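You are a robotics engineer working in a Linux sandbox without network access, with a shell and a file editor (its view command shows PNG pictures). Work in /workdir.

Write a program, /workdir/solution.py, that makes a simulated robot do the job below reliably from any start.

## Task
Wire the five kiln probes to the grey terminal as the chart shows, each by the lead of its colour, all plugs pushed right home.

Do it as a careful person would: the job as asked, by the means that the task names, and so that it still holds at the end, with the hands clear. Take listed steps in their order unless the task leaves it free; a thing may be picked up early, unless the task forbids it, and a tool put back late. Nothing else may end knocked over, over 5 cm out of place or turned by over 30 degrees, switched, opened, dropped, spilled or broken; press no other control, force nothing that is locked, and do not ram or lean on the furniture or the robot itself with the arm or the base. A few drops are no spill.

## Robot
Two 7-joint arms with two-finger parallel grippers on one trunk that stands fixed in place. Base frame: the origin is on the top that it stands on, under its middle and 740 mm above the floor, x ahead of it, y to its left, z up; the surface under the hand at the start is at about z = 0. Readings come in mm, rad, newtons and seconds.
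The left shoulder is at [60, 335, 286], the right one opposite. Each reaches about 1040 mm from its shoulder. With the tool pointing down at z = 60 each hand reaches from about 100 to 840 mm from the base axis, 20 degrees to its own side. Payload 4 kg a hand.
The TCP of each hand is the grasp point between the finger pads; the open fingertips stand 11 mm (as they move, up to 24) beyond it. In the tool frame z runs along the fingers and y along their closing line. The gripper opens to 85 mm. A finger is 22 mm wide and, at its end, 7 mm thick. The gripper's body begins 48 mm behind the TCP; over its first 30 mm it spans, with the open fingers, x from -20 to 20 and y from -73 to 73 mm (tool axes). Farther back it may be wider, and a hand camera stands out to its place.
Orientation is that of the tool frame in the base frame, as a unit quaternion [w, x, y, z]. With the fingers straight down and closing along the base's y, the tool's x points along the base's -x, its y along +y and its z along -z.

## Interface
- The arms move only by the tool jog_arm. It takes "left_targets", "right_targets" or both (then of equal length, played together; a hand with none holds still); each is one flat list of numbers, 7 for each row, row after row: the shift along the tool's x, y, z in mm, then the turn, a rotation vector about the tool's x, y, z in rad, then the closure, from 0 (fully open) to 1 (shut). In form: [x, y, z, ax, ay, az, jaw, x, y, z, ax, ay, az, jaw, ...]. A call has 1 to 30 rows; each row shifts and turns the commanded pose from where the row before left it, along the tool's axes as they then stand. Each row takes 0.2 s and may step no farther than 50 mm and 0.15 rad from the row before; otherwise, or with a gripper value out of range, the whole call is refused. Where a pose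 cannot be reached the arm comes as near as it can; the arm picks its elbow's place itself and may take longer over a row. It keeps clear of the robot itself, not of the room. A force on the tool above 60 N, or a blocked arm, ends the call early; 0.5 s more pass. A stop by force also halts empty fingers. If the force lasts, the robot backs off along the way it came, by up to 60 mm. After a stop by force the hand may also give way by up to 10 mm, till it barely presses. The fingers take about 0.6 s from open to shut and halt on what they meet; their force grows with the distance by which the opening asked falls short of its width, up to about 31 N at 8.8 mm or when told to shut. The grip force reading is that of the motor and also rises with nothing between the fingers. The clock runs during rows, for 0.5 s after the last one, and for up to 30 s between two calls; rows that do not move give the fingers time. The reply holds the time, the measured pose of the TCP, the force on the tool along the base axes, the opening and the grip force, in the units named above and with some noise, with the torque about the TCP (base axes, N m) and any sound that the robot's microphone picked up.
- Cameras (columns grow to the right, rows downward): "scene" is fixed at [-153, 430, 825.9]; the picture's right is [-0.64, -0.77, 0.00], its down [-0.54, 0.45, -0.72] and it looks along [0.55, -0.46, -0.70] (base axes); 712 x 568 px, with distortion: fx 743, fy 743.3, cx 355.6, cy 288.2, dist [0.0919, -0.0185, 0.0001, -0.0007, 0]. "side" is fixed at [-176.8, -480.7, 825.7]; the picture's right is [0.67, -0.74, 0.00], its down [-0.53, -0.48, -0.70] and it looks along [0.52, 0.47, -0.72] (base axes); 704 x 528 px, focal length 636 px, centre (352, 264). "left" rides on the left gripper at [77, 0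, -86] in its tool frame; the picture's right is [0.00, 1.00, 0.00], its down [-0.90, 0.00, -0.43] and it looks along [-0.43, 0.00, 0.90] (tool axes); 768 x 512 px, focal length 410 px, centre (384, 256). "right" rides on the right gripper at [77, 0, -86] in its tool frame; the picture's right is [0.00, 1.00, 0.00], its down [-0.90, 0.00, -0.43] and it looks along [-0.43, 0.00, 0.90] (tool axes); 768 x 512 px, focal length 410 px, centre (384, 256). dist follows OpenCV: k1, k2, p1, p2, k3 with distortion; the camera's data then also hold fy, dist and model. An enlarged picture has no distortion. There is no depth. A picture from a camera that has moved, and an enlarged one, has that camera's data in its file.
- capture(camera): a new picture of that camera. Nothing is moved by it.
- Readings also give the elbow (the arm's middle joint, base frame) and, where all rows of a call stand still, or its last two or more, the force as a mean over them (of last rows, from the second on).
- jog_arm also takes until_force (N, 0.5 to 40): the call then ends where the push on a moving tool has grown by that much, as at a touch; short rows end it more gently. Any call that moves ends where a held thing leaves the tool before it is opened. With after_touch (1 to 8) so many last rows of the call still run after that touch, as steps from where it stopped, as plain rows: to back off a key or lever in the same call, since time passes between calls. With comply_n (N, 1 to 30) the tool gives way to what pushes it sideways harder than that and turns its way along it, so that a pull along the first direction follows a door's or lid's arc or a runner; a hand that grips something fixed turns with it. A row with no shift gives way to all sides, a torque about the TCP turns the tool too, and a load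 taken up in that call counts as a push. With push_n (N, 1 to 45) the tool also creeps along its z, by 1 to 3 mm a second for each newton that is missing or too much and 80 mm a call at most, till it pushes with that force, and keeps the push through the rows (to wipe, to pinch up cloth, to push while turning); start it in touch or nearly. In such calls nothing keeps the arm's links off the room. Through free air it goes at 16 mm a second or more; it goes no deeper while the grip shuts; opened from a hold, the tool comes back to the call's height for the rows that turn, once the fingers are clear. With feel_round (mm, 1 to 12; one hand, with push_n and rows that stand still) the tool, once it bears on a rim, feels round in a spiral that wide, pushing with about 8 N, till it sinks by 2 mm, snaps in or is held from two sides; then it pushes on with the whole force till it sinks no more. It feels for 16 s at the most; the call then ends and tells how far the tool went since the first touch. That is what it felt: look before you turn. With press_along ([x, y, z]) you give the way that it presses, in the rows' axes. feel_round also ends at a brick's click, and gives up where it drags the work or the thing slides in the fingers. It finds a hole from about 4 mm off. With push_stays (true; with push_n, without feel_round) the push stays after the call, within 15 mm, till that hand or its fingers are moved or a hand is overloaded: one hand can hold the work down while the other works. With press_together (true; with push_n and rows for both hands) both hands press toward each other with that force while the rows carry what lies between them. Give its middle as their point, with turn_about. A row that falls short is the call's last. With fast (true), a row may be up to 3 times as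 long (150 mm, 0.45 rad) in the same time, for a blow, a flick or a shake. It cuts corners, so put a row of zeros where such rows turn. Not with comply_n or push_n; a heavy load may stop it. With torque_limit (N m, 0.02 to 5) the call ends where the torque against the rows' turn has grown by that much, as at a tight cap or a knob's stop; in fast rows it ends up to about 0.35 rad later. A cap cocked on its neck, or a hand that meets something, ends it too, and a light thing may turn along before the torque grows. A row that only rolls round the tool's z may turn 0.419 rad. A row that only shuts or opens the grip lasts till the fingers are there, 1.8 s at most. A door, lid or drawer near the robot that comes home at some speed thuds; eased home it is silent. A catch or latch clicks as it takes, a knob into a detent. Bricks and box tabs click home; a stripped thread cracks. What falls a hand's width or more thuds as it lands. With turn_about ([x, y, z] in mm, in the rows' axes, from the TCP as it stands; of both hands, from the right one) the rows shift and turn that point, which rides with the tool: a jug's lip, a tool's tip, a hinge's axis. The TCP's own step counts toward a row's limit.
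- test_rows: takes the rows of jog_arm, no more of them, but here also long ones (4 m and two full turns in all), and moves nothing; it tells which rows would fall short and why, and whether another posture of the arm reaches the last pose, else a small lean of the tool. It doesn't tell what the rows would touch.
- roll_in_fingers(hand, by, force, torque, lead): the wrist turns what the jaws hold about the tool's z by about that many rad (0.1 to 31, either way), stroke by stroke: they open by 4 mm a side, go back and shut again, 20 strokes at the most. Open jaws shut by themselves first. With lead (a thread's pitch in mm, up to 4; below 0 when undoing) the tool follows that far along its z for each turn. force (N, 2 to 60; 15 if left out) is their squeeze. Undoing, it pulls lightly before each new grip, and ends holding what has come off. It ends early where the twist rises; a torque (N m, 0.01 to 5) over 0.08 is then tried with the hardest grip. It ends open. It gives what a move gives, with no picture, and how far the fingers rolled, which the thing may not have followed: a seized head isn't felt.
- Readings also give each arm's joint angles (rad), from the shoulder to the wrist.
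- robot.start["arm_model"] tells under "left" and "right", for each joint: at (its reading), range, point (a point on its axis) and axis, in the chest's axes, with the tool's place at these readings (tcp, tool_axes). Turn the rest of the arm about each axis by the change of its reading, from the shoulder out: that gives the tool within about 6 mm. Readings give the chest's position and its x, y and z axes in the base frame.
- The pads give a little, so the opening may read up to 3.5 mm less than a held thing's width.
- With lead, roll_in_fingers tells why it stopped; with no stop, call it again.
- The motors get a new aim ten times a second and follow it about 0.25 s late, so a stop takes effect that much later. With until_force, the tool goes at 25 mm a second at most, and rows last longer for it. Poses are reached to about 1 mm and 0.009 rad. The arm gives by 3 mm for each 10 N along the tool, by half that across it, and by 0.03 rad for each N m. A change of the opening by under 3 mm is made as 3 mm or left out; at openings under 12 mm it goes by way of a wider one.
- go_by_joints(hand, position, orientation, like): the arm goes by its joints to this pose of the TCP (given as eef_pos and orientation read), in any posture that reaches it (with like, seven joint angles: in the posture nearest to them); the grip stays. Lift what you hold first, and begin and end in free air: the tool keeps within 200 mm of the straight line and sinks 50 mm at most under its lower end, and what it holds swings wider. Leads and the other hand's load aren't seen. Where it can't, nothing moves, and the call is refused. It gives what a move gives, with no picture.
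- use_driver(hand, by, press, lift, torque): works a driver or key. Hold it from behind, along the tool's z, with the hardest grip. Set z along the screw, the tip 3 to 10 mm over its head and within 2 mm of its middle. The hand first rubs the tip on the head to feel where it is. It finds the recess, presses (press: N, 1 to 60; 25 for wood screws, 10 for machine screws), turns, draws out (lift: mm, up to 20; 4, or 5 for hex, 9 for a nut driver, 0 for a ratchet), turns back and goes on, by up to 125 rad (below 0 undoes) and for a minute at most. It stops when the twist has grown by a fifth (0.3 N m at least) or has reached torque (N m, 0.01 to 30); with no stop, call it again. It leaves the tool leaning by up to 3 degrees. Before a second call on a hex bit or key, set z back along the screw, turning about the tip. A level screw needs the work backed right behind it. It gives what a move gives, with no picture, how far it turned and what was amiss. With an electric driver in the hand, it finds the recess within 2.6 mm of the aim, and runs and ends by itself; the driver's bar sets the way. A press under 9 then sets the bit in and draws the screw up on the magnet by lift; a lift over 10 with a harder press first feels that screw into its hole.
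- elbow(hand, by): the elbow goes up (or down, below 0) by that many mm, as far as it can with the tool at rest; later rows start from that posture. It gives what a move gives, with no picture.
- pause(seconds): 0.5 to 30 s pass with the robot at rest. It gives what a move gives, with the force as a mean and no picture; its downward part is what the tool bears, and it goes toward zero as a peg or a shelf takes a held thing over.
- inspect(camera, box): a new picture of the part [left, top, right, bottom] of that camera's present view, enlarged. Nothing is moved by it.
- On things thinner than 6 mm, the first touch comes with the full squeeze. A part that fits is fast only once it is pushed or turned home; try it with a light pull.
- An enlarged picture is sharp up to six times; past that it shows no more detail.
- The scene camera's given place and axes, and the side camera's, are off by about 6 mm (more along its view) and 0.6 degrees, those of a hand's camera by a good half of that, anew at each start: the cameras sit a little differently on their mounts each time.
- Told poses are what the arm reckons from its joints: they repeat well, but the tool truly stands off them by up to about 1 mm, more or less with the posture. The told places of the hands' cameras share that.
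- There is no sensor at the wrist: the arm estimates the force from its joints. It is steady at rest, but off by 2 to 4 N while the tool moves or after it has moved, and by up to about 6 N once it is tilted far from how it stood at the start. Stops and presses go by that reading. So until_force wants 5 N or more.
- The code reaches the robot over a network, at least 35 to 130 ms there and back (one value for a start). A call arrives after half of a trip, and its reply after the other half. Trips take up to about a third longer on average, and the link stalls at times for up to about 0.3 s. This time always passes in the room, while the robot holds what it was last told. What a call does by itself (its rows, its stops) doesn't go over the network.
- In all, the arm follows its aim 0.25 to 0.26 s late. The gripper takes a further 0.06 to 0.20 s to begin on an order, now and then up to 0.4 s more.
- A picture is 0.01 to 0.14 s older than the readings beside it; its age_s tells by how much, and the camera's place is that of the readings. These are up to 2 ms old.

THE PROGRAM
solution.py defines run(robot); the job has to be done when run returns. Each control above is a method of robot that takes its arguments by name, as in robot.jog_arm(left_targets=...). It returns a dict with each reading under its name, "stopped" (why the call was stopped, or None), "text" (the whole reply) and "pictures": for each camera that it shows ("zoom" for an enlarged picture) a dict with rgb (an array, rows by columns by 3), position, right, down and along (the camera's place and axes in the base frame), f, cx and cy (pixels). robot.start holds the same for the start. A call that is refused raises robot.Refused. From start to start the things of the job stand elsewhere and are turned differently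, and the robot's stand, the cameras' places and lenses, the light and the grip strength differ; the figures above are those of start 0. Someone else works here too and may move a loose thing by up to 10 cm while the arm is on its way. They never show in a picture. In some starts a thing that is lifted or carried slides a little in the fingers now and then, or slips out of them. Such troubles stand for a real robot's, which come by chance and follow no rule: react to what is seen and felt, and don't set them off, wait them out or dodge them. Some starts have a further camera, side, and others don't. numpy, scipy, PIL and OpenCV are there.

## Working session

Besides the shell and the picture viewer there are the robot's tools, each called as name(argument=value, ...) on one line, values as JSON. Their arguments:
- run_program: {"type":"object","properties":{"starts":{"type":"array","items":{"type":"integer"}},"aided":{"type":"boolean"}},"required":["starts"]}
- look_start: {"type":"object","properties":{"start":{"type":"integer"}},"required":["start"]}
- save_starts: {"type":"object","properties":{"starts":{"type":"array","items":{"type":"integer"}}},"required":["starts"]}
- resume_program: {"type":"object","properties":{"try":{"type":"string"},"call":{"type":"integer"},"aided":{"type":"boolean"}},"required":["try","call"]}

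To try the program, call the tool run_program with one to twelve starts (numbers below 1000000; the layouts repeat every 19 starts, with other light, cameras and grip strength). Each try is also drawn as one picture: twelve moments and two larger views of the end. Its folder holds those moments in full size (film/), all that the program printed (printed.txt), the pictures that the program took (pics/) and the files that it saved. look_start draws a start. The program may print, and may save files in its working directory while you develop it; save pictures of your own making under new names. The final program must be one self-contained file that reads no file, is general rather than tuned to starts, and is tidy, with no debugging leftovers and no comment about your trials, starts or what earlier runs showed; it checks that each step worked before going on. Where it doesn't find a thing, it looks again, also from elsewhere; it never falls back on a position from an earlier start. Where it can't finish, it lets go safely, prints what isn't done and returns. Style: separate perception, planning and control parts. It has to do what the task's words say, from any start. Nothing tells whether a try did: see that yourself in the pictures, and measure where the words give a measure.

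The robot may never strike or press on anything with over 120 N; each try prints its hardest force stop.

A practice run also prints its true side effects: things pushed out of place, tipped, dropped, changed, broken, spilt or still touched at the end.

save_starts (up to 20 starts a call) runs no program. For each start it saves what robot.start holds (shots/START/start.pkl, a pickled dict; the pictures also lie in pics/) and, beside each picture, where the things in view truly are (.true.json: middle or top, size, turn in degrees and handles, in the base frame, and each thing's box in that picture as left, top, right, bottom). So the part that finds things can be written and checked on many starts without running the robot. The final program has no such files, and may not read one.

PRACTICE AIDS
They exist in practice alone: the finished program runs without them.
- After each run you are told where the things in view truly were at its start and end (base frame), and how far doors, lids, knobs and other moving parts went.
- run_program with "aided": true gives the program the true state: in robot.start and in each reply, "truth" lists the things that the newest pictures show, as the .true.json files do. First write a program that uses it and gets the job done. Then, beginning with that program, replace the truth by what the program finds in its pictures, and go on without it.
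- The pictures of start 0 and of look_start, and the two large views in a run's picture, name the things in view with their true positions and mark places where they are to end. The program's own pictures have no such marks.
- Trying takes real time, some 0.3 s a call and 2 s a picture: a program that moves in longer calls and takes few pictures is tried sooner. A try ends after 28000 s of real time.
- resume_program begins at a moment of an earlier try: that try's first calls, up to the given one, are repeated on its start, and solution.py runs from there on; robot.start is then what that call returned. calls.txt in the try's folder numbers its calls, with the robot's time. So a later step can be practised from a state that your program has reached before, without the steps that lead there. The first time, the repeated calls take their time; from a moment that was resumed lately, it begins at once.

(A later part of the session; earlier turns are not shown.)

```bash
cd /workdir && ls && wc -l src/*.py && cat src/g_plan.py
```

```text
__pycache__
black_cases.pkl
black_rows.pkl
build.sh
dev.py
devhooks.py
dirs_a.pkl
dirs_b.pkl
dirs_c.pkl
geo.py
ghosts_src.txt
ghosts_src_v3.txt
ghosts_src_v6.txt
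hA.pkl
hB.pkl
holds.pkl
holds_a.pkl
holds_b.pkl
kin.py
lg.sh
lib0.py
lib1.py
mem.sh
mont.py
o_a.txt
o_c.txt
o_v3.txt
o_v6.txt
pics
runs
shots
show.sh
solution.py
src
src_v1
src_v2
src_v3
src_v4
src_v5
src_v6
st.sh
start0
steps.py
sv.py
sw.py
t1.py
t10.py
t11.py
t12.py
t13.py
t14.py
t15.py
t16.py
t17.py
t18.py
t19.py
t2.py
t20.py
t21.py
t22.py
t23.py
t24.py
t25.py
t26.py
t27.py
t28.py
t3.py
t30.py
t31.py
t32.py
t33.py
t34.py
t35.py
t36.py
t37.py
t38.py
t39.py
t4.py
t40.py
t41.py
t42.py
t43.py
t5.py
t6.py
t7.py
t8.py
t9.py
t_collect.py
ver.py
view
x_elbow.py
x_fail.py
x_half.py
x_ik.py
x_jam.py
x_note.py
x_press.py
x_snag.py
x_strain.py
  114 src/a_head.py
  164 src/b_view.py
  116 src/c_sockets.py
   86 src/d_chart.py
  194 src/e_table.py
   59 src/f_held.py
  302 src/g_plan.py
  173 src/h_hand.py
  459 src/i_job.py
 1667 total
# ---------------------------------------------------------------------------
# Planning
# ---------------------------------------------------------------------------

@dataclass(frozen=True)
class Grip:
    """A way to take a plug that lies on the table."""
    name: str
    along: float        # where on the plug the pads go
    depth: float        # how far beyond the TCP the plug's axis then is
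    gap: float          # the opening on the way down
    widths: tuple       # between which openings the plug is truly held
    turns: tuple        # the tool's yaw against the plug's, in degrees
    skews: tuple        # by how many degrees that yaw may be off
    pitches: tuple      # the tool's lean, in degrees
    asides: tuple       # how far the pads may stand off the plug's axis
    slide: float        # how far to draw the plug along itself, out from under cables
    free: tuple         # the stretch of the plug that no cable may lie on
    cost: float


BY_BARREL = Grip("barrel", -20, 19.5, 24, (12.5, 16.5), (0, 180), (0, 10, -10), (0,), (0,), -35, (-34, -5), 0.0)
BY_ENDS = Grip("ends", -15, 23.0, 42, (26, 32.5), (90, -90), (0,), (0, -20, -40), (0, -5, 5), 0, (-46, 16), 0.2)
BY_NECK = Grip("neck", -44, 19.5, 18, (0.5, 9), (0, 180), (0, 15, -15), (0,), (0,), -70, (-58, -31), 0.6)
BY_PIN = Grip("pin", 16, 19.5, 18, (2, 8), (0, 180), (0, 15, -15), (0,), (0,), 70, (2, 30), 0.7)
BY_CABLE = Grip("cable", -15, 15.0, 18, (0.5, 7), (0,), (0,), (0,), (0,), 0, (-29, -1), 3.5)
PLUG_GRIPS = (BY_BARREL, BY_ENDS, BY_NECK, BY_PIN)
USUAL_HOLD = Hold(-BY_BARREL.along, BY_BARREL.depth)

TRAVEL_HEIGHT = 130.0
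STANDOFF = 15.0
NEAR_FACE = 125.0
SPRING_BACK = 0.6  # how far its cable may turn a plug that is let go


@dataclass
class Step:
    """One plug taken by one hand: into a socket, or with none, to a better place on the table."""
    hand: str
    plug: Plug
    grip: Grip
    turn: float
    pitch: float
    aside: float
    socket: Socket = None
    risk: float = 0.0
    cost: float = 0.0

    @property
    def key(self):
        return self.plug.colour, self.grip.name, self.hand

    def pose(self, slide=0.0):
        yaw = wrist_yaw(SIDES[self.hand], self.plug.yaw + self.turn)
        spot = at_height(self.plug.at(self.grip.along + slide, self.aside), BARREL_RADIUS)
        return np.array([*(spot - self.grip.depth * tool_axes(yaw, self.pitch)[:, 2]), yaw, self.pitch])


def lifted(pose, height=TRAVEL_HEIGHT):
    return np.array([pose[0], pose[1], max(pose[2], height), *pose[3:]])


def backed_off(pose, length):
    """The pose with the tool drawn back along its fingers."""
    return np.array([*(pose[:3] - length * tool_axes(*pose[3:])[:, 2]), *pose[3:]])


def socket_pose(mouth, hold, gap):
    """The pose in which a held plug points at a socket, its pin's tip that far from it."""
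    pitch = -np.sign(hold.rise) * max(abs(hold.rise) - np.radians(2), 0.0)
    tip = held_points(np.array([hold.ahead, hold.below, hold.rise]), np.array([[PIN_LENGTH, 0.0, 0.0]]))[0]
    return np.array([*(at_height(mouth, SOCKET_HEIGHT) - gap * FORWARD - tool_axes(0.0, pitch) @ tip), 0.0, pitch])


def wrist_offset(side, pose):
    return pose[:3] - WRIST_LENGTH * tool_axes(*pose[3:])[:, 2] - np.multiply(SHOULDER, (1, side, 1))


def in_reach(side, pose, margin=0.0):
    stretch = np.linalg.norm(wrist_offset(side, pose))
    twist = abs(side * pose[3] - WRIST_MIDDLE)
    return WRIST_REACH[0] + margin < stretch < WRIST_REACH[1] - margin and twist < WRIST_SWING


def route(side, start, goal):
    """Poses from start to goal, raised where the wrist would come too near to the shoulder."""
    poses = np.linspace(start, goal, 9)[1:]
    rises = np.zeros(len(poses))
    for k, pose in enumerate(poses[:-1]):
        offset = wrist_offset(side, pose)
        needed = np.sqrt(max((WRIST_REACH[0] + 5) ** 2 - offset[:2] @ offset[:2], 0.0))
        rises[k] = max(needed - max(offset[2], 0.0), 0.0)
    poses[:, 2] += rises
    return list(poses) if rises.any() else [np.array(goal, float)]


@lru_cache(maxsize=None)
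def gripper_points(gap):
    """Points all through the fingers, the gripper's body and its camera, in the tool's frame."""
    tip, pad = tip_length(gap), gap / 2
    depths = (-100, -80, -65, -20, -15, tip - 6, tip)
    widths = (38, 22, 20, 19, 12, 11, 11)
    spans = (67, 67, 67, pad + 29, pad + 13, pad + 12.5, pad + PAD_THICKNESS)
    points = [at_height(rectangle(50, 105, -25, 25, 8), -60)]
    for z in np.arange(tip, depths[0], -6.0):
        width, span = np.interp(z, depths, widths), np.interp(z, depths, spans)
        points.append(at_height(rectangle(-width, width, -span, span, 8), z))
    return np.vstack(points)


def hits_row(row, pose, gap):
    """Whether the hand, come down to this pose, would meet a case or a plug in one."""
    x, y, z = (gripper_points(gap) @ tool_axes(*pose[3:]).T + pose[:3]).T
    hit = (x > row.face - 3) & (y > row.ends[0]) & (y < row.ends[1]) & (z < CASE_HEIGHT + 4)
    for socket in row.filled():
        hit |= (x > row.face - 55) & (np.abs(y - socket.xy[1]) < 12) & (z < SOCKET_HEIGHT + 12)
    return hit.any()


def grip_risk(step, plugs, row):
    """A cost for what lies on the plug or where the fingers go; infinite if the grip can't be made."""
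    plug, grip, pose = step.plug, step.grip, step.pose()
    if not in_reach(SIDES[step.hand], pose) or hits_row(row, pose, grip.gap):
        return np.inf
    pad = rectangle(-PAD_HALF_WIDTH, PAD_HALF_WIDTH, grip.widths[1] / 2 + 2, grip.gap / 2 + PAD_THICKNESS, 2.0)
    zone = place(np.vstack([pad, -pad]), plug.at(grip.along, step.aside), pose[3])
    risk = 4.0 * ramp(plug.cover(*grip.free), 0.3, 0.6)
    for other in plugs:
        if 14 < distance(other.middle, plug.middle) < 150:
            spine, radii = other.spine()
            room = (distance(zone[:, None], spine) - radii).min(axis=0)
            tall = radii > PIN_RADIUS if grip is BY_ENDS else radii > 0
            risk += 3.0 * ramp(room[tall].min(), 3, 0)
    if grip is not BY_ENDS:
        hanging = any(distance(socket.xy, plug.middle) < 150 for socket in row.filled())
        risk += (5.0 if hanging else 1.5) * plug.table.read(plug.table.clutter, zone).mean()
    return risk


def slack(colour, spots, row):
    """How much cable a lead has to spare if its loose plug lies at these spots."""
    spans = [distance(spots, socket.xy - (BARREL_LENGTH + SLEEVE_LENGTH, 0)) for socket in row.filled(colour)]
    return CABLE_LENGTH - sum(spans)


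def can_slide(step, row):
    pose, plug = step.pose(step.grip.slide), step.plug
    return (in_reach(SIDES[step.hand], pose) and not hits_row(row, pose, step.grip.widths[1])
            and (step.grip.slide <= 0 or slack(plug.colour, plug.at(step.grip.slide), row) > 0))


def stands_before(plug, socket):
    """Whether a cable hanging from that socket would be in the way of taking this plug."""
    return socket.xy[0] - plug.middle[0] < NEAR_FACE and abs(socket.xy[1] - plug.middle[1]) < 80


def socket_cost(step, socket, plugs, row):
    """A cost for taking the plug to that socket: curls in its cable, dragging, and plugs hemmed in."""
    side, plug = SIDES[step.hand], step.plug
    if not in_reach(side, socket_pose(socket.xy, USUAL_HOLD, -PIN_LENGTH)):
        return np.inf
    partner = next(other for other in row.sockets if other.colour == plug.colour and other is not socket)
    outer = np.sign(socket.xy[1] - partner.xy[1])
    cost = 0.8 * (side != outer) + 4.0 * max(abs(step.pose()[3]) / np.pi - 0.75, 0.0)
    for other in plugs:
        if other is plug:
            continue
        cost += 3.5 * any(stands_before(other, empty) for empty in row.empty(plug.colour))
        if other.colour == plug.colour:
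            span = distance(other.middle, socket.xy)
            cost += 4.0 * (np.sign(plug.xy[1] - other.xy[1]) != outer)
            cost += 0.003 * max(span - CABLE_LENGTH, 0.0) + 0.008 * max(0.75 * CABLE_LENGTH - span, 0.0)
    return cost


def ways_to_take(plug, grips, plugs, row, setbacks):
    """Every way in which a hand could take the plug with one of these grips; askew only where it must."""
    for hand, grip in product(SIDES, grips):
        for turn, pitch, aside in product(np.radians(grip.turns), np.radians(grip.pitches), grip.asides):
            for skew in np.radians(grip.skews):
                step = Step(hand, plug, grip, turn + skew, pitch, aside)
                step.risk = grip_risk(step, plugs, row)
                step.cost = step.risk + 1.5 * setbacks[step.key] + 2.0 * abs(skew)
                if step.cost < np.inf:
                    yield step
                    break


def moving_cost(step, row):
    """A cost for taking the plug that way only to lay it elsewhere."""
    _, y, _, yaw, pitch = step.pose()
    cost = 1.6 + step.grip.cost + 0.5 * abs(pitch) + 0.02 * abs(step.aside) + 0.15 * abs(yaw)
    cost += 0.001 * max(-SIDES[step.hand] * y, 0.0)
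    return cost + 2.0 * (step.grip in (BY_NECK, BY_PIN) and not can_slide(step, row))


def delay(colour, row):
    """A cost for turning to a lead while another one is under way: two curled leads may get tangled."""
    return 8.0 * (bool(row.under_way()) and colour not in row.under_way())


def in_the_way(plug, plugs, row):
    """Whether the plug hinders finishing a lead that is under way."""
    due = row.under_way()
    return (any(stands_before(plug, socket) for socket in row.empty() if socket.colour in due)
            or any(distance(plug.middle, other.middle) < 45 for other in plugs if other.colour in due))


def plug_steps(plugs, row, setbacks):
    """All that could be done with the plugs. Those near the cases and those of a lead under way go first."""
    steps = []
    for plug in plugs:
        room = row.face - plug.middle[0]
        urgency = 0.003 * room - 2.0 * (room < NEAR_FACE) - 1.8 * (plug.colour in row.under_way())
        ways = list(ways_to_take(plug, PLUG_GRIPS, plugs, row, setbacks))
        ready = False
        for step, socket in product(ways, row.empty(plug.colour)):
            if step.grip is BY_BARREL and abs(step.turn) < np.pi / 2:
                cost = step.cost + socket_cost(step, socket, plugs, row)
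                ready |= step.cost < 1.2 and cost < np.inf and abs(step.pose()[3]) < np.pi
                steps.append(replace(step, socket=socket, cost=cost + urgency + delay(plug.colour, row)))
        needless = 5.0 * (ready and room > NEAR_FACE) + 1.0 * ready + 0.7 * setbacks[plug.colour]
        needless += delay(plug.colour, row) * (not in_the_way(plug, plugs, row))
        steps += [replace(step, cost=step.cost + moving_cost(step, row) + urgency + needless) for step in ways]
    return [step for step in steps if step.cost < np.inf]


def cable_steps(tables, plugs, row, setbacks):
    """Ways to take an unfinished lead by its cable, best near a loose end, so as to draw that into the open."""
    steps = []
    for colour in {socket.colour for socket in row.empty()}:
        ends = [plug.middle for plug in plugs if plug.colour == colour]
        fixed = [socket.xy for socket in row.filled(colour)]
        for piece in (piece for table in tables for piece in table.stretches(colour)):
            if all(distance(piece.middle, xy) > 120 for xy in fixed):
                if len(ends + fixed) == 2:
                    remote = min(distance(piece.middle, xy) for xy in ends)
                else:
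                    remote = CABLE_LENGTH - max((distance(piece.middle, xy) for xy in ends + fixed), default=0.0)
                steps += [replace(step, cost=step.cost + moving_cost(step, row) + 0.01 * remote + delay(colour, row))
                          for step in ways_to_take(piece, [BY_CABLE], plugs, row, setbacks)]
    return steps


def into_the_open(side, pose, end, row):
    """Where a hand in this pose should go to draw what lies at end toward the open part of the table."""
    way = np.array([max(row.face - 220, 190), np.clip(end[1], -130, 130)]) - end
    length = np.linalg.norm(way) + 1e-6
    goals = (pose + (*way * part * np.clip(length, 90, 180) / length, 0, 0, 0) + (0, -side * inward, 0, 0, 0)
             for part, inward in product((1.0, 0.7, 0.4), (0, 80, 160)))
    return next((goal for goal in goals if 120 < goal[0] < max(row.face - 60, pose[0]) and in_reach(side, goal)), pose)


def own_socket(plug, others, row):
    """The socket that a plug is best taken to: of two, the one on its side of the lead's other plug."""
    sockets = sorted(row.empty(plug.colour), key=lambda socket: socket.xy[1])
    middle = np.mean([thing.xy[1] for thing in [other for other in others if other.colour == plug.colour] or sockets])
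    return sockets[-1] if plug.xy[1] > middle else sockets[0]


def place_merit(plug, start, tables, others, row, poses):
    """How well each pose suits for laying down a plug whose shoulder is now at start."""
    spots = poses[:, :2]
    zone = place(rectangle(-55, 35, -24, 24, 3.0), spots, poses[:, 2])
    cost = 6 * np.max([table.read(table.clutter, zone) for table in tables], axis=0).mean(axis=1)
    cost += 0.03 * np.maximum(zone[..., 0].max(axis=1) - 24 - (row.face - NEAR_FACE - 10), 0)
    cost += 0.004 * distance(spots, start) + 0.5 * np.abs(poses[:, 2] - plug.yaw)
    cost += 0.005 * np.abs((spots - start) @ heading(plug.yaw)) + 0.01 * np.maximum(np.abs(spots[:, 1]) - 430, 0)
    cost += 0.03 * np.maximum(135 - spots[:, 0] - 100 * np.cos(poses[:, 2]), 0)  # Its cable may push it out of sight.
    spare = slack(plug.colour, spots, row)
    cost += 2.0 * (distance(spots, plug.xy) < 40) + 0.05 * np.maximum(45 - spare, 0) + ramp(spare, 150, 400)
    for other in others:
        cost += 0.05 * np.maximum(70 - distance(spots, other.xy), 0)
    return -cost


def easily_taken(plug, hand):
    pose = Step(hand, plug, BY_BARREL, 0.0, 0.0, 0.0).pose()
    return SIDES[hand] * wrap(plug.yaw) > SPRING_BACK and in_reach(SIDES[hand], pose, margin=35)


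def free_places(step, tables, plugs, row):
    """Ways to lay the step's plug down for a hand that reaches its socket, the best first and no two alike."""
    plug = step.plug
    others = [other for other in plugs if other.colour != plug.colour or distance(other.middle, plug.middle) > 30]
    home = socket_pose(own_socket(plug, others, row).xy, USUAL_HOLD, -PIN_LENGTH)
    takers = [hand for hand, side in SIDES.items() if in_reach(side, home, margin=15)]
    start = plug.at(step.grip.slide * can_slide(step, row))
    poses = grid(np.arange(132, row.face - 80, 15.0), row.middle + np.arange(-510, 511, 15.0),
                 plug.yaw + np.radians(np.arange(-100, 101, 25)))
    poses = poses[(distance(poses[:, :2], start) < 420) & (slack(plug.colour, poses[:, :2], row) > 10)]
    offered = []
    for pose in ranked(partial(place_merit, plug, start, tables, others, row), poses):
        if any(distance(pose[:2], other[:2]) < 50 and abs(pose[2] - other[2]) < 0.5 for other in offered):
            continue
        put = replace(step, plug=replace(plug, xy=pose[:2], yaw=pose[2]), pitch=0.0)
        if (any(easily_taken(put.plug, hand) for hand in takers) and in_reach(SIDES[step.hand], put.pose(), margin=5)
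                and abs(put.pose()[3] - step.pose()[3]) < np.pi):
            offered.append(pose)
            yield put
```

```bash
cd /workdir && cat src/i_job.py
```

```text
# ---------------------------------------------------------------------------
# Control: handling a plug
# ---------------------------------------------------------------------------

RIM_FORCE, SEAT_FORCES, PROOF_FORCE = 15, (25, 30, 35), 18
RIM_SEARCH = ((0, 0), (0, 2.5), (0, -2.5), (2.5, 0), (-2.5, 0), (0, 5), (0, -5))
JAM_SEARCH = (-2.5, 5.0, -7.5, 5.0)
RELEASE_GAP = 28.0
CASE_CLEARANCE, WELL_IN = 16.5, 32.0  # from the TCP to the face
CLEAR_HEIGHT = 290.0


def guard(row):
    """Once a lead is plugged in it can go taut, and a move has to stop at that."""
    return {"until_force": TAUT} if row.filled() else {}


def pick_up(hand, step, row):
    """Takes the plug, draws it out from under what may lie on it and lifts it. Gives the hold by the barrel."""
    pose = step.pose()
    above = backed_off(pose, 18)
    hand.gap = step.grip.gap
    hand.move(lifted(above, hand.tcp[2] - 10), above, stride=30)
    if hand.press(pose[:3] - hand.tcp, TOUCH) and step.grip is not BY_CABLE:
        hand.shift(-1.5 * hand.axes[:, 2])
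    hand.grip(0)
    if not hand.holds(step.grip):
        hand.grip(step.grip.gap)
        raise Setback("the fingers missed it")
    hold = Hold((step.plug.xy - hand.tcp[:2]) @ heading(step.plug.yaw), hand.tcp[2] - BARREL_RADIUS)
    out = step.pose(step.grip.slide) if can_slide(step, row) else pose
    hand.move(lifted(out, out[2] + 12), lifted(out), stride=25, **guard(row))
    return hold


def carry(hand, grip, goal, row):
    def go():
        top = lifted(hand.pose)
        hand.move(top, *route(hand.side, top, lifted(goal)), goal, stride=32, **guard(row))

    try:
        go()
    except Setback:
        if hand.stopped or not hand.can_unwind():
            raise
        hand.unwind()
        go()
    if not hand.holds(grip):
        raise Setback(SLIPPED)


def set_down(hand, height, gap):
    if hand.press((height - hand.tcp[2]) * UP, TOUCH):
        hand.shift(1.5 * UP)
    hand.grip(gap)


def lay_down(hand, step, row):
    """Lays the held plug where the step has it."""
    pose = step.pose()
    carry(hand, step.grip, lifted(pose, pose[2] + 20), row)
    set_down(hand, pose[2] + (3 if step.grip is BY_ENDS else 0.5), step.grip.gap)


def haul(hand, end, row):
    """Draws the held cable, whose loose end lies there, into the open as far as it comes freely, and lays it down."""
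    low = hand.pose
    low[2] = TIP_SHUT + 6
    start = hand.tcp
    if hand.pull(into_the_open(hand.side, low, end, row)[:3] + 30 * UP - start, HAUL_FORCE):
        hand.shift(min(25 / (distance(start, hand.tcp) + 1e-6), 1.0) * (start - hand.tcp))
    set_down(hand, low[2], BY_CABLE.gap)


def line_up(hand, socket, expected):
    """Looks at the held plug and the socket before it. Gives the socket's mouth and the hold."""
    view = hand.zoom_on(grid((-STANDOFF - 82, 10), (-22, 22), (-6, 6)) + at_height(socket.xy, SOCKET_HEIGHT))
    spots = socket_spots(view, socket.xy - 9, socket.xy + 9)
    mouth = max(spots, key=lambda spot: spot[1])[0] if spots else socket.xy
    hold = find_hold(view, expected, mouth)
    if hold.support < 0.3 or not (13 < hold.ahead < 28 and hold.below < TIP_SHUT - 0.5 and abs(hold.rise) < 0.16):
        raise Setback("it sits badly in the fingers")
    return mouth, hold


def enter(hand, mouth, hold):
    """Puts the pin's tip into the socket, feeling round it if it meets the rim."""
    for aside, higher in RIM_SEARCH:
        start = socket_pose(mouth, hold, 6) + (0, aside, higher, 0, 0)
        hand.move(start, stride=10)
        if not hand.press(16 * FORWARD, RIM_FORCE) or hand.tcp[0] - start[0] > 12:
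            return
        hand.shift(-6 * FORWARD)
    raise Setback("the pin found no way in")


def push_in(hand, face, force):
    """Pushes the held plug till it goes no farther, and tells whether it snapped. A jam is eased by tilting it."""
    snapped = False
    for higher in JAM_SEARCH:
        for push in (force, PROOF_FORCE):
            firm = hand.press((face + 12 - hand.tcp[0]) * FORWARD, push)
            snapped |= hand.snapped
            if not firm:
                hand.shift(-10 * FORWARD)
        if not hand.holds(BY_BARREL):
            raise Setback(SLIPPED)
        if snapped or face - hand.tcp[0] < WELL_IN:
            return snapped
        hand.shift(higher * UP - 2 * FORWARD)
    raise Setback("the pin jammed")


def seat(hand, face, snapped=False):
    """Pushes the held plug right home, and tells whether it snapped.

    If it slides so far in the fingers that they may bear on the case, they take it again farther back.
    """
    for force in SEAT_FORCES:
        latched = snapped
        snapped |= push_in(hand, face, force)
        if latched or snapped and face - hand.tcp[0] > CASE_CLEARANCE:
            break
        hand.grip(BY_BARREL.gap)
        hand.shift(min(face - 23 - hand.tcp[0], -1.0) * FORWARD)
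        hand.grip(0)
    return snapped


def plug_in(hand, socket, hold, row):
    socket.tried = True
    carry(hand, BY_BARREL, socket_pose(socket.xy, hold, STANDOFF), row)
    mouth, hold = line_up(hand, socket, hold)
    enter(hand, mouth, hold)
    socket.xy[1], socket.filled = hand.tcp[1], True
    if not seat(hand, mouth[0]):
        raise Setback("it didn't snap home")
    hand.grip(RELEASE_GAP)


def back_away(hand, row):
    """Draws a hand that stands low before the cases back from them."""
    if hand.tcp[2] < TRAVEL_HEIGHT - 20 and row.face - hand.tcp[0] < 65:
        hand.shift((row.face - 65 - hand.tcp[0]) * FORWARD)


def let_go(hand, row):
    """Sets down whatever the hand still holds, clear of the cases."""
    if hand.gap > 0:
        return
    if hand.opening > 0.5 and hand.tcp[2] > 45:
        back_away(hand, row)
        spot = hand.pose
        spot[2] = BARREL_RADIUS + (BY_ENDS.depth + 3 if hand.opening > 20 else BY_BARREL.depth)
        spot[3:] = hand.side * max(hand.side * spot[3], SPRING_BACK), 0.0
        if row.face - spot[0] < NEAR_FACE or not in_reach(hand.side, spot):
            spot = into_the_open(hand.side, spot, spot[:2], row)
        way = [lifted(hand.pose), lifted(spot), lifted(spot, 60)]
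        play({hand: hand.rows_through(way, stride=30)}, until_force=TAUT)
        set_down(hand, spot[2], hand.opening + 12)
    else:
        hand.grip(max(hand.opening + 12, BY_BARREL.gap))


def withdraw(hand, row):
    """Raises an empty hand till no lead can hang on it. If one does, the hand slackens it, opens wide and twists."""
    for yaw, roll in ((hand.pose[3], 0.0), (0.0, 0.6), (hand.side * np.pi, -0.6), (hand.side * np.pi / 2, 0.0)):
        if not hand.pull((CLEAR_HEIGHT - hand.tcp[2]) * UP, TAUT):
            return
        slack = (row.face - 70, hand.tcp[1], TRAVEL_HEIGHT)
        play({hand: hand.rows_through([(*slack, hand.pose[3], 0.0)])}, until_force=TAUT)
        hand.grip(FULL_OPENING)
        twist = hand.rows_through([(*slack, yaw, 0.0)]) + [hand.row(turn=(roll / 5, 0.0, 0.0))] * 5
        play({hand: twist}, until_force=TAUT)


# ---------------------------------------------------------------------------
# Control: the job
# ---------------------------------------------------------------------------

MOST_STEPS, MOST_CHECKS = 90, 5
PROUD = 2.5


class Job:
    def __init__(self, robot):
        self.robot = robot
        self.hands = {name: Hand(robot, name) for name in SIDES}
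        self.row = None
        self.setbacks = Counter()
        self.close_looks = []

    def other(self, hand):
        return next(other for other in self.hands.values() if other is not hand)

    def stand(self, x, y, spread, z, pitch):
        """Holds the open hands side by side over the table."""
        travel({hand: (x, y + hand.side * spread, z, 0.0, np.radians(pitch)) for hand in self.hands.values()})
        if any(hand.gap < FULL_OPENING for hand in self.hands.values()):
            for hand in self.hands.values():
                hand.gap = FULL_OPENING
            play({hand: [hand.row()] for hand in self.hands.values()})
        return self.hands.values()

    def send(self, hand, pose):
        """Takes one hand to a pose and the other out of its way."""
        travel({self.other(hand): self.other(hand).parking, hand: pose})
        return hand.is_at(pose)

    def prepare(self):
        """Takes the working posture and finds out where the hand cameras truly sit."""
        for hand in self.hands.values():
            first = hand.view(self.robot.start["pictures"][hand.name])
            hand.rest()
            hand.mount.error = mount_error([first, hand.look()])

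    def locate_terminal(self):
        for x, spread, z, pitch in ((290, 120, 290, 22), (350, 220, 300, 28), (280, 250, 330, 12)):
            for hand in self.stand(x, 0, spread, z, pitch):
                terminal = find_terminal(hand.look())
                if terminal is not None:
                    return terminal
        raise Setback("the terminal wasn't found")

    def read_sockets(self, terminal, spread):
        sockets = []
        for hand in self.stand(max(terminal[0] - 150, 280), terminal[1], spread, 275, 25):
            for stretch in ((-40, spread - 40), (spread - 90, spread + 210)):
                low, high = sorted(terminal[1] + hand.side * np.array(stretch))
                view = hand.zoom_on(grid([terminal[0]], (low, high), (20, 100)))
                sockets += find_sockets(view, terminal, low, high)
        return sockets

    def read_wiring(self, terminal, aside, pitch):
        hand = self.hands["left" if terminal[1] + aside > 0 else "right"]
        self.send(hand, (terminal[0] - 70, terminal[1] + aside, 400, 0.0, np.radians(pitch)))
        view = hand.look()
        bars = find_bars(view, terminal[0])
        return read_chart(hand.zoom(box_round_bars(view, bars)), terminal[0]) if bars else None

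    def study(self):
        """Finds all sockets and, from the chart, the colour of the lead for each."""
        terminal = self.locate_terminal()
        sockets = []
        for spread, aside, pitch in ((210, 0, 37), (280, -120, 43), (160, 120, 32), (240, -60, 48)):
            fresh = self.read_sockets(terminal, spread)
            sockets = [socket for k, socket in enumerate(fresh + sockets)
                       if all(distance(socket.xy, other.xy) > 20 for other in (fresh + sockets)[:k])]
            chart = self.read_wiring(terminal, aside, pitch)
            named = chart and match_labels(chart, sockets)
            if named:
                self.row = Row(named)
                return
        raise Setback("the chart and the sockets' labels couldn't be matched")

    def rest(self):
        for hand in sorted(self.hands.values(), key=lambda hand: abs(hand.tcp[1])):
            hand.rest()

    def map_table(self, back, spread, z, pitch):
        """Maps the table from both hands, whose arms are first unwound if they need it."""
        viewpoint = self.row.face - back, 0, spread, z, pitch
        if any(hand.is_wound_up() for hand in self.stand(*viewpoint)):
            self.rest()
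            self.stand(*viewpoint)
        low, high = (30, self.row.middle - TABLE_HALF_WIDTH), (self.row.face, self.row.middle + TABLE_HALF_WIDTH)
        return [TableMap(hand.look(), low, high, 1.0, self.row.hides) for hand in self.hands.values()]

    def feasible(self, step, put=None):
        """Whether the arm can take the step's plug to its socket, or lay it down as put has it."""
        hand, pose = self.hands[step.hand], step.pose()
        path = [*route(hand.side, hand.pose, lifted(pose)), pose, lifted(pose)]
        if put:
            path += [*route(hand.side, lifted(pose), lifted(put.pose())), put.pose()]
        elif step.socket:
            before, home = (socket_pose(step.socket.xy, USUAL_HOLD, gap) for gap in (STANDOFF, -PIN_LENGTH))
            path += [*route(hand.side, lifted(pose), lifted(before)), before, home]
        return hand.can_follow(path, self.other(hand))

    def best(self, steps):
        return next(filter(self.feasible, sorted(steps, key=lambda step: step.cost)[:40]), None)

    def choose(self):
        """The best next step, with the maps and plugs behind it. Missing plugs are sought from other places."""
        tables = []
        for viewpoint in ((40, 200, 380, -22), (30, 290, 290, -35), (60, 110, 330, -12)):
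            tables += self.map_table(*viewpoint)
            plugs = loose_plugs(tables, self.close_looks, self.row)
            steps = plug_steps(plugs, self.row, self.setbacks)
            if len(plugs) == len(self.row.empty()) or any(step.cost < 3 for step in steps):
                break
        step = self.best(step for step in steps if step.cost < 5)
        if not step:
            steps = [step for step in steps if step.cost >= 5]
            step = self.best(steps + cable_steps(tables[:2], plugs, self.row, self.setbacks))
        return step, tables, plugs

    def look_closely(self, hand, step):
        """The step, set right by a picture from just over its plug, or None if that asks for another step."""
        pose, aim = step.pose(), step.plug
        if not self.send(hand, backed_off(pose, (TRAVEL_HEIGHT - pose[2]) / np.cos(pose[4]))):
            raise Setback("the arm didn't get there")
        table = TableMap(hand.look(), aim.middle - 100, aim.middle + 100, 0.5, self.row.hides)
        self.close_looks.append(table)
        others = [plug for plug in table.plugs if plug.score > 0.5]
        for plug in table.stretches(aim.colour) if step.grip is BY_CABLE else table.plugs:
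            turned = abs(wrap(plug.yaw - aim.yaw))
            if plug.colour == aim.colour and distance(plug.middle, aim.middle) < 30 and turned < 0.7:
                seen = replace(step, plug=plug)
                risk = grip_risk(seen, others, self.row)
                if abs(seen.pose()[3] - pose[3]) < 0.8 and risk < step.risk + len(self.close_looks) + 0.5:
                    return seen
        return None

    def free_place(self, step, tables, plugs):
        for put in islice(free_places(step, tables, plugs, self.row), 15):
            if self.feasible(step, put):
                return put
        raise Setback("there is no free place within reach")

    def insert(self, hand, step, tables, plugs):
        """Takes a plug to its socket. If it won't go in, it is laid in a free place for the next try."""
        hold = pick_up(hand, step, self.row)
        try:
            plug_in(hand, step.socket, hold, self.row)
        except Setback:
            back_away(hand, self.row)
            if hand.holds(BY_BARREL):
                step.socket.filled = False
                with suppress(Setback):
                    lay_down(hand, self.free_place(step, tables, plugs), self.row)
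            raise
        self.setbacks = Counter({key: count for key, count in self.setbacks.items() if step.plug.colour not in key})

    def move_aside(self, hand, step, tables, plugs):
        put = self.free_place(step, tables, plugs)
        self.setbacks[step.plug.colour] += 1
        pick_up(hand, step, self.row)
        lay_down(hand, put, self.row)

    def draw_out(self, hand, step, plugs):
        """Hauls on a cable. A plug that wasn't seen is taken to lie by the cases or by the robot's foot."""
        spot = step.plug.middle
        ends = [plug.middle for plug in plugs if plug.colour == step.plug.colour]
        if len(ends) < len(self.row.empty(step.plug.colour)):
            ends = [np.array([x, spot[1]]) for x in (30, self.row.face - 40)]
        self.setbacks[step.key] += 0.3
        pick_up(hand, step, self.row)
        haul(hand, min(ends, key=lambda end: distance(end, spot)), self.row)

    def make(self, step, tables, plugs):
        hand, in_doubt = self.hands[step.hand], False
        try:
            seen = self.look_closely(hand, step)
            if not seen:
                self.setbacks[step.key] += 0.3
                return
            self.close_looks = []
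            if step.socket:
                self.insert(hand, seen, tables, plugs)
            elif step.grip is BY_CABLE:
                self.draw_out(hand, seen, plugs)
            else:
                self.move_aside(hand, seen, tables, plugs)
        except (Setback, self.robot.Refused) as setback:
            print(f"The {step.plug.colour} plug needs another try: {setback}.")
            self.setbacks[step.key] += 1
            let_go(hand, self.row)
            in_doubt = step.socket in self.row.filled()
        if len(self.row.filled()) > 1:
            withdraw(hand, self.row)
        self.note_tugs()
        if in_doubt:
            self.check()

    def note_tugs(self):
        """A tug at a lead may draw any plug back by less than the cameras can see."""
        for hand in self.hands.values():
            for socket in self.row.filled():
                socket.strained |= hand.tugged
            hand.tugged = False

    def check(self):
        """Looks down on the sockets and tells whether all is done.

        Notes plugs that are out. Presses in those that stand proud and, once all are in, those that were strained.
        """
        middle, face = self.row.middle, self.row.face
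        gaps = {}
        for ahead, spread in ((20, 190), (55, 120), (0, 250)):
            if len(gaps) == len(self.row.filled()):
                break
            for hand in self.stand(face + ahead, middle, spread, 300, -20):
                sockets = [socket for socket in self.row.filled() if hand.side * (socket.xy[1] - middle) >= 0]
                ends = barrel_ends(hand.look(), sockets, face)
                usual = np.median(list(ends.values())) if len(ends) > 2 else BARREL_LENGTH
                gaps = {socket: end - usual for socket, end in ends.items()} | gaps
        for socket in self.row.filled():
            socket.filled = socket in gaps
        all_in = not self.row.empty()
        due = [socket for socket, gap in gaps.items() if gap > PROUD or socket.strained and all_in]
        for socket in sorted(due, key=lambda socket: socket.xy[1]):
            self.press_in(socket, gaps[socket])
        return all_in and not due

    def press_in(self, socket, gap):
        hand = self.hands["left" if socket.xy[1] > 0 else "right"]
        pose = socket_pose(socket.xy, USUAL_HOLD, gap - PIN_LENGTH)
        socket.strained = False
        try:
            self.send(hand, lifted(pose, CLEAR_HEIGHT))
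            hand.gap = RELEASE_GAP
            hand.move(lifted(pose), lifted(pose, pose[2] + 18), stride=25)
            hand.press(pose[:3] - hand.tcp, TOUCH)
            hand.grip(0)
            socket.filled = hand.opening > BY_BARREL.widths[0] or not hand.is_at(pose)
            if not hand.holds(BY_BARREL):
                raise Setback("the fingers didn't get hold of it")
            seat(hand, socket.xy[0], snapped=gap <= PROUD)
        except Setback as setback:
            print(f"The {socket.colour} plug couldn't be pressed in: {setback}.")
        hand.grip(RELEASE_GAP)
        withdraw(hand, self.row)

    def wire(self):
        self.rest()
        checks = 0
        for _ in range(MOST_STEPS):
            step, tables, plugs = self.choose() if self.row.empty() else (None, [], [])
            if step:
                self.make(step, tables, plugs)
                continue
            if self.check():
                return
            checks += 1
            self.close_looks = []
            if checks == MOST_CHECKS:
                break
        missing = [f"the {socket.colour} lead isn't in at the {'terminal' if socket.on_terminal else 'probe'}"
                   for socket in self.row.empty()]
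        raise Setback(", ".join(missing) or "a plug still seems to stand proud")

    def stand_clear(self):
        with suppress(self.robot.Refused):
            for hand in self.hands.values():
                let_go(hand, self.row)
            self.stand(400, 0, 220, 350, -10)


def run(robot):
    job = Job(robot)
    try:
        job.prepare()
        job.study()
        job.wire()
        print("All five probes are wired.")
    except (Setback, robot.Refused) as trouble:
        print(f"Not done: {trouble}.")
    job.stand_clear()
```

```bash
cd /workdir && cat src/a_head.py src/h_hand.py; cat build.sh; cat x_note.py
```

```text
"""Wire the kiln probes to the terminal as the wiring chart shows.

The hand cameras find the sockets, read the chart and map the leads. Each plug
is taken by its barrel from above, lined up with its socket in the hand camera
and pushed until it snaps home. A plug that can't be taken where it lies is
first moved to a free place. Lengths are in mm, angles in rad, forces in N.
"""
from collections import Counter
from contextlib import suppress
from dataclasses import dataclass, replace
from functools import cached_property, lru_cache, partial
from itertools import islice, product

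import cv2
import numpy as np
from scipy import ndimage, optimize
from scipy.spatial.transform import Rotation

# The leads. Distances along a plug count from its shoulder, where the pin begins.
COLOURS = ("red", "yellow", "green", "blue", "black")
BARREL_LENGTH, BARREL_RADIUS = 30.0, 7.5
PIN_LENGTH, PIN_RADIUS = 30.0, 3.0
SLEEVE_LENGTH = 10.0
CABLE_LENGTH = 455.0

# The terminal, the probes and the table.
SOCKET_HEIGHT, SOCKET_PITCH = 50.0, 50.0
CASE_HEIGHT = 86.0
TABLE_HALF_WIDTH = 610.0

# The robot.
SIDES = {"left": 1.0, "right": -1.0}
PAD_HALF_WIDTH, PAD_THICKNESS = 11.0, 7.0
FULL_OPENING = 85.0
TIP_OPEN, TIP_SHUT, OPEN_PAD_END = 11.0, 24.0, 8.0
SHOULDER, WRIST_LENGTH, WRIST_REACH = (60.0, 335.0, 286.0), 310.0, (260.0, 715.0)
EASY_JOINTS = (-0.2, 0.5, -0.8, 1.2, 0.1, 1.9, 2.5)
WRIST_MIDDLE, WRIST_SWING = np.radians(135), np.radians(155)
MOST_ROWS = 30
FORWARD, UP = np.array([1.0, 0.0, 0.0]), np.array([0.0, 0.0, 1.0])


# ---------------------------------------------------------------------------
# Geometry
# ---------------------------------------------------------------------------

def heading(yaw):
    return np.array([np.cos(yaw), np.sin(yaw)])


def across(yaw):
    return np.array([-np.sin(yaw), np.cos(yaw)])


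def bearing(vector):
    return float(np.arctan2(vector[1], vector[0]))


def wrap(angle):
    return (angle + np.pi) % (2 * np.pi) - np.pi


def distance(a, b):
    return np.linalg.norm(np.subtract(a, b), axis=-1)


def ramp(value, none, full):
    """0 up to one bound, 1 from the other on, and rising evenly between them."""
    return np.clip((value - none) / (full - none), 0, 1)


def at_height(xy, z):
    xy = np.asarray(xy, float)[..., :2]
    return np.concatenate([xy, np.full(xy.shape[:-1] + (1,), float(z))], axis=-1)


def rectangle(x0, x1, y0, y1, step=1.0):
    """Points that fill a rectangle."""
    xs = np.linspace(x0, x1, int(round((x1 - x0) / step)) + 1)
    ys = np.linspace(y0, y1, int(round((y1 - y0) / step)) + 1)
    return np.stack(np.meshgrid(xs, ys), axis=-1).reshape(-1, 2)


def mesh(low, high, cell):
    """The points of a plane grid, as an array over its first and second coordinate."""
    return np.stack(np.meshgrid(*(np.arange(a, b, cell) for a, b in zip(low, high)), indexing="ij"), axis=-1)


def place(points, origin, yaw):
    """Plane points turned by yaw and shifted; origin and yaw may be arrays of poses."""
    c, s = np.cos(np.asarray(yaw))[..., None], np.sin(np.asarray(yaw))[..., None]
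    x, y = points[:, 0], points[:, 1]
    return np.stack([c * x - s * y, s * x + c * y], axis=-1) + np.asarray(origin)[..., None, :]


def tool_axes(yaw, pitch=0.0):
    """Fingers down with the camera behind them, leaning forward by pitch."""
    return Rotation.from_euler("ZY", [yaw, -pitch]).as_matrix() @ np.diag([-1.0, 1.0, -1.0])


def tip_length(opening):
    """How far the fingertips stand beyond the TCP."""
    return TIP_SHUT - (TIP_SHUT - TIP_OPEN) * (opening / FULL_OPENING) ** 3


def wrist_yaw(side, yaw):
    """The yaw as an angle within the turn that this side's wrist can make."""
    return side * (WRIST_MIDDLE + wrap(side * yaw - WRIST_MIDDLE))


def axes_of(quaternion):
    return Rotation.from_quat(np.roll(quaternion, -1)).as_matrix()


# ---------------------------------------------------------------------------
# Control: hands
# ---------------------------------------------------------------------------

TOUCH, HAUL_FORCE, TAUT = 6, 13, 20
SLIPPED = "it slipped out of the fingers"


class Setback(Exception):
    """A step didn't work."""


class Hand:
    """An arm with its gripper and camera. A pose is (x, y, z, yaw, pitch) of the TCP."""

    def __init__(self, robot, name):
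        self.robot, self.name, self.side = robot, name, SIDES[name]
        self.resting = np.array([420.0, self.side * 220.0, 330.0, 0.0, -0.17])
        self.parking = np.array([500.0, self.side * 460.0, 380.0, self.side * 1.0, 0.0])
        self.gap = FULL_OPENING
        self.tugged = False
        self.read(robot.start)
        self.mount = Mount(robot.start["pictures"][name], self.tcp, self.axes)

    def read(self, reply):
        self.tcp = np.array(reply[f"{self.name}_eef_pos"], float)
        self.axes = axes_of(reply[f"{self.name}_orientation"])
        self.opening = reply[f"{self.name}_opening"]
        self.joints = reply[f"{self.name}_joint angles"]
        self.stopped = reply["stopped"]
        self.snapped = "heard: snap" in reply["text"]

    @property
    def pose(self):
        yaw = wrist_yaw(self.side, bearing(self.axes[:, 1]) - np.pi / 2)
        return np.array([*self.tcp, yaw, np.arctan2(self.axes[:2, 2] @ heading(yaw), -self.axes[2, 2])])

    def is_at(self, pose):
        miss = self.pose - pose
        return np.linalg.norm(miss[:3]) < 8 and np.linalg.norm(miss[3:]) < 0.06

    def holds(self, grip):
        return self.gap == 0 and grip.widths[0] < self.opening < grip.widths[1]

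    def row(self, shift=(0.0, 0.0, 0.0), turn=(0.0, 0.0, 0.0)):
        return [*map(float, shift), *map(float, turn), 1.0 - self.gap / FULL_OPENING]

    def rows_through(self, poses, stride=45.0, swing=0.135):
        """Rows that take the tool from where it is through the poses."""
        rows, last, axes = [], self.pose, self.axes
        lean = Rotation.from_matrix(axes.T @ tool_axes(*last[3:])).as_rotvec()
        if np.linalg.norm(lean) > 0.012:
            count = int(np.linalg.norm(lean) / swing) + 1
            rows, axes = [self.row(turn=lean / count)] * count, tool_axes(*last[3:])
        for goal in np.array(poses, float):
            change = goal - last
            count = int(max(np.linalg.norm(change[:3]) / stride, np.linalg.norm(change[3:]) / swing)) + 1
            for pose in np.linspace(last, goal, count + 1)[1:]:
                turned = tool_axes(*pose[3:])
                rows.append(self.row(change[:3] @ axes / count, Rotation.from_matrix(axes.T @ turned).as_rotvec()))
                axes = turned
            last = goal
        return rows

    def can_follow(self, poses, other):
        """Whether the arm can go through the poses once the other one has made way, by the robot's own test."""
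        away = other.rows_through([other.parking], stride=1000.0, swing=1.5)
        own = [self.row()] * len(away) + self.rows_through(poses, stride=1000.0, swing=1.5)
        try:
            return "fall short" not in self.robot.test_rows(**next(calls({self: own, other: away})))["text"]
        except self.robot.Refused:
            return False

    def move(self, *poses, stride=45.0, **options):
        """Goes through the poses. A stray cable that slips from the fingers only interrupts it."""
        goal = poses[-1]
        for _ in range(3):
            play({self: self.rows_through(poses, stride)}, **options)
            if "left the tool" not in (self.stopped or "") or self.opening < 0.5:
                break
            poses = [pose for pose in poses if distance(pose[:3], goal[:3]) <= distance(self.tcp, goal[:3])]
        if self.stopped:
            raise Setback(SLIPPED if "left the tool" in self.stopped else "the hand was held back")
        if not self.is_at(goal):
            raise Setback("the arm didn't get there")

    def shift(self, vector):
        count = int(np.linalg.norm(vector) / 20) + 1
        play({self: [self.row(np.dot(vector, self.axes) / count)] * count})

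    def press(self, vector, force):
        """Goes gently along the vector and tells whether it met that force on the way."""
        count = min(int(np.linalg.norm(vector) / 4) + 1, MOST_ROWS)
        play({self: [self.row(np.dot(vector, self.axes) / count)] * count}, feeling=True, until_force=force)
        return bool(self.stopped)

    def pull(self, vector, force):
        """Goes gently along the vector and tells whether a lead held it back with that force."""
        held_back = self.press(vector, force)
        self.tugged |= held_back
        return held_back

    def grip(self, gap):
        self.gap = gap
        play({self: [self.row()]})

    def go_by_joints(self, pose, like):
        orientation = np.roll(Rotation.from_matrix(tool_axes(*pose[3:])).as_quat(), 1)
        with suppress(self.robot.Refused):
            self.read(self.robot.go_by_joints(hand=self.name, position=pose[:3].tolist(),
                                              orientation=orientation.tolist(), like=[*map(float, like)]))

    def rest(self):
        """Goes through free air to its resting pose, in a posture that leaves all joints room to turn."""
        self.go_by_joints(self.resting, EASY_JOINTS)

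    def is_wound_up(self):
        return distance(self.joints[:3], EASY_JOINTS[:3]) > 1.2

    def can_unwind(self):
        return self.is_wound_up() and -0.2 < self.joints[1] < 0

    def unwind(self):
        """Stands the upper arm upright, where its two twisting joints can turn back while the tool hardly stirs."""
        self.move(lifted(self.pose, self.tcp[2] + 40), until_force=TAUT)
        first, lean, third, *others = self.joints
        self.go_by_joints(self.pose, (wrap(first + np.pi), -lean, wrap(third + np.pi), *others))

    def view(self, picture):
        return View(picture, self.mount, self.opening)

    def look(self):
        return self.view(self.robot.capture(camera=self.name)["pictures"][self.name])

    def zoom(self, box):
        return self.view(self.robot.inspect(camera=self.name, box=box)["pictures"]["zoom"])

    def zoom_on(self, points):
        return self.zoom(self.mount.box_round((np.asarray(points) - self.tcp) @ self.axes))


def calls(rows):
    """The arguments of the calls that hold the rows of one hand, or of both together."""
    length = max(map(len, rows.values()))
    rows = {hand: own + [hand.row()] * (length - len(own)) for hand, own in rows.items()}
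    for first in range(0, length, MOST_ROWS):
        yield {f"{hand.name}_targets": sum(own[first:first + MOST_ROWS], []) for hand, own in rows.items()}


def play(rows, feeling=False, **options):
    """Runs the rows. Unless the hand is feeling for a contact, a stop counts as a tug at some lead."""
    for targets in calls(rows):
        reply = next(iter(rows)).robot.jog_arm(**targets, **options)
        for hand in rows:
            hand.read(reply)
            hand.tugged |= bool(hand.stopped) and not feeling
        if reply["stopped"] or "out of reach" in reply["text"]:
            break


def travel(goals):
    """Takes empty hands up and over to their goals, together if that works, else one by one."""
    def rows(hand):
        top = lifted(hand.pose)
        rising = [top] if hand.tcp[2] < TRAVEL_HEIGHT - 5 else []
        return hand.rows_through(rising + route(hand.side, top, np.array(goals[hand], float)))

    play({hand: rows(hand) for hand in goals})
    for hand, goal in goals.items():
        if not hand.is_at(goal):
            play({hand: rows(hand)})


#!/bin/bash
# build.sh final | dev [extra files]
cd /workdir
if [ "$1" = final ]; then cat src/[a-y]_*.py > solution.py; else shift; cat src/[a-y]_*.py "$@" devhooks.py > solution.py; fi
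python3 -m py_compile solution.py && wc -l solution.py


_nt = Job.note_tugs
def _n(self):
    if any(h.tugged for h in self.hands.values()): log("TUG")
    _nt(self)
Job.note_tugs = _n
_pi = Job.press_in
def _p(self, socket, gap):
    log("PRESS", socket.colour, socket.xy, gap); _pi(self, socket, gap)
Job.press_in = _p
_uw = Hand.unwind
def _u(self):
    log("UNWIND"); _uw(self)
Hand.unwind = _u
```

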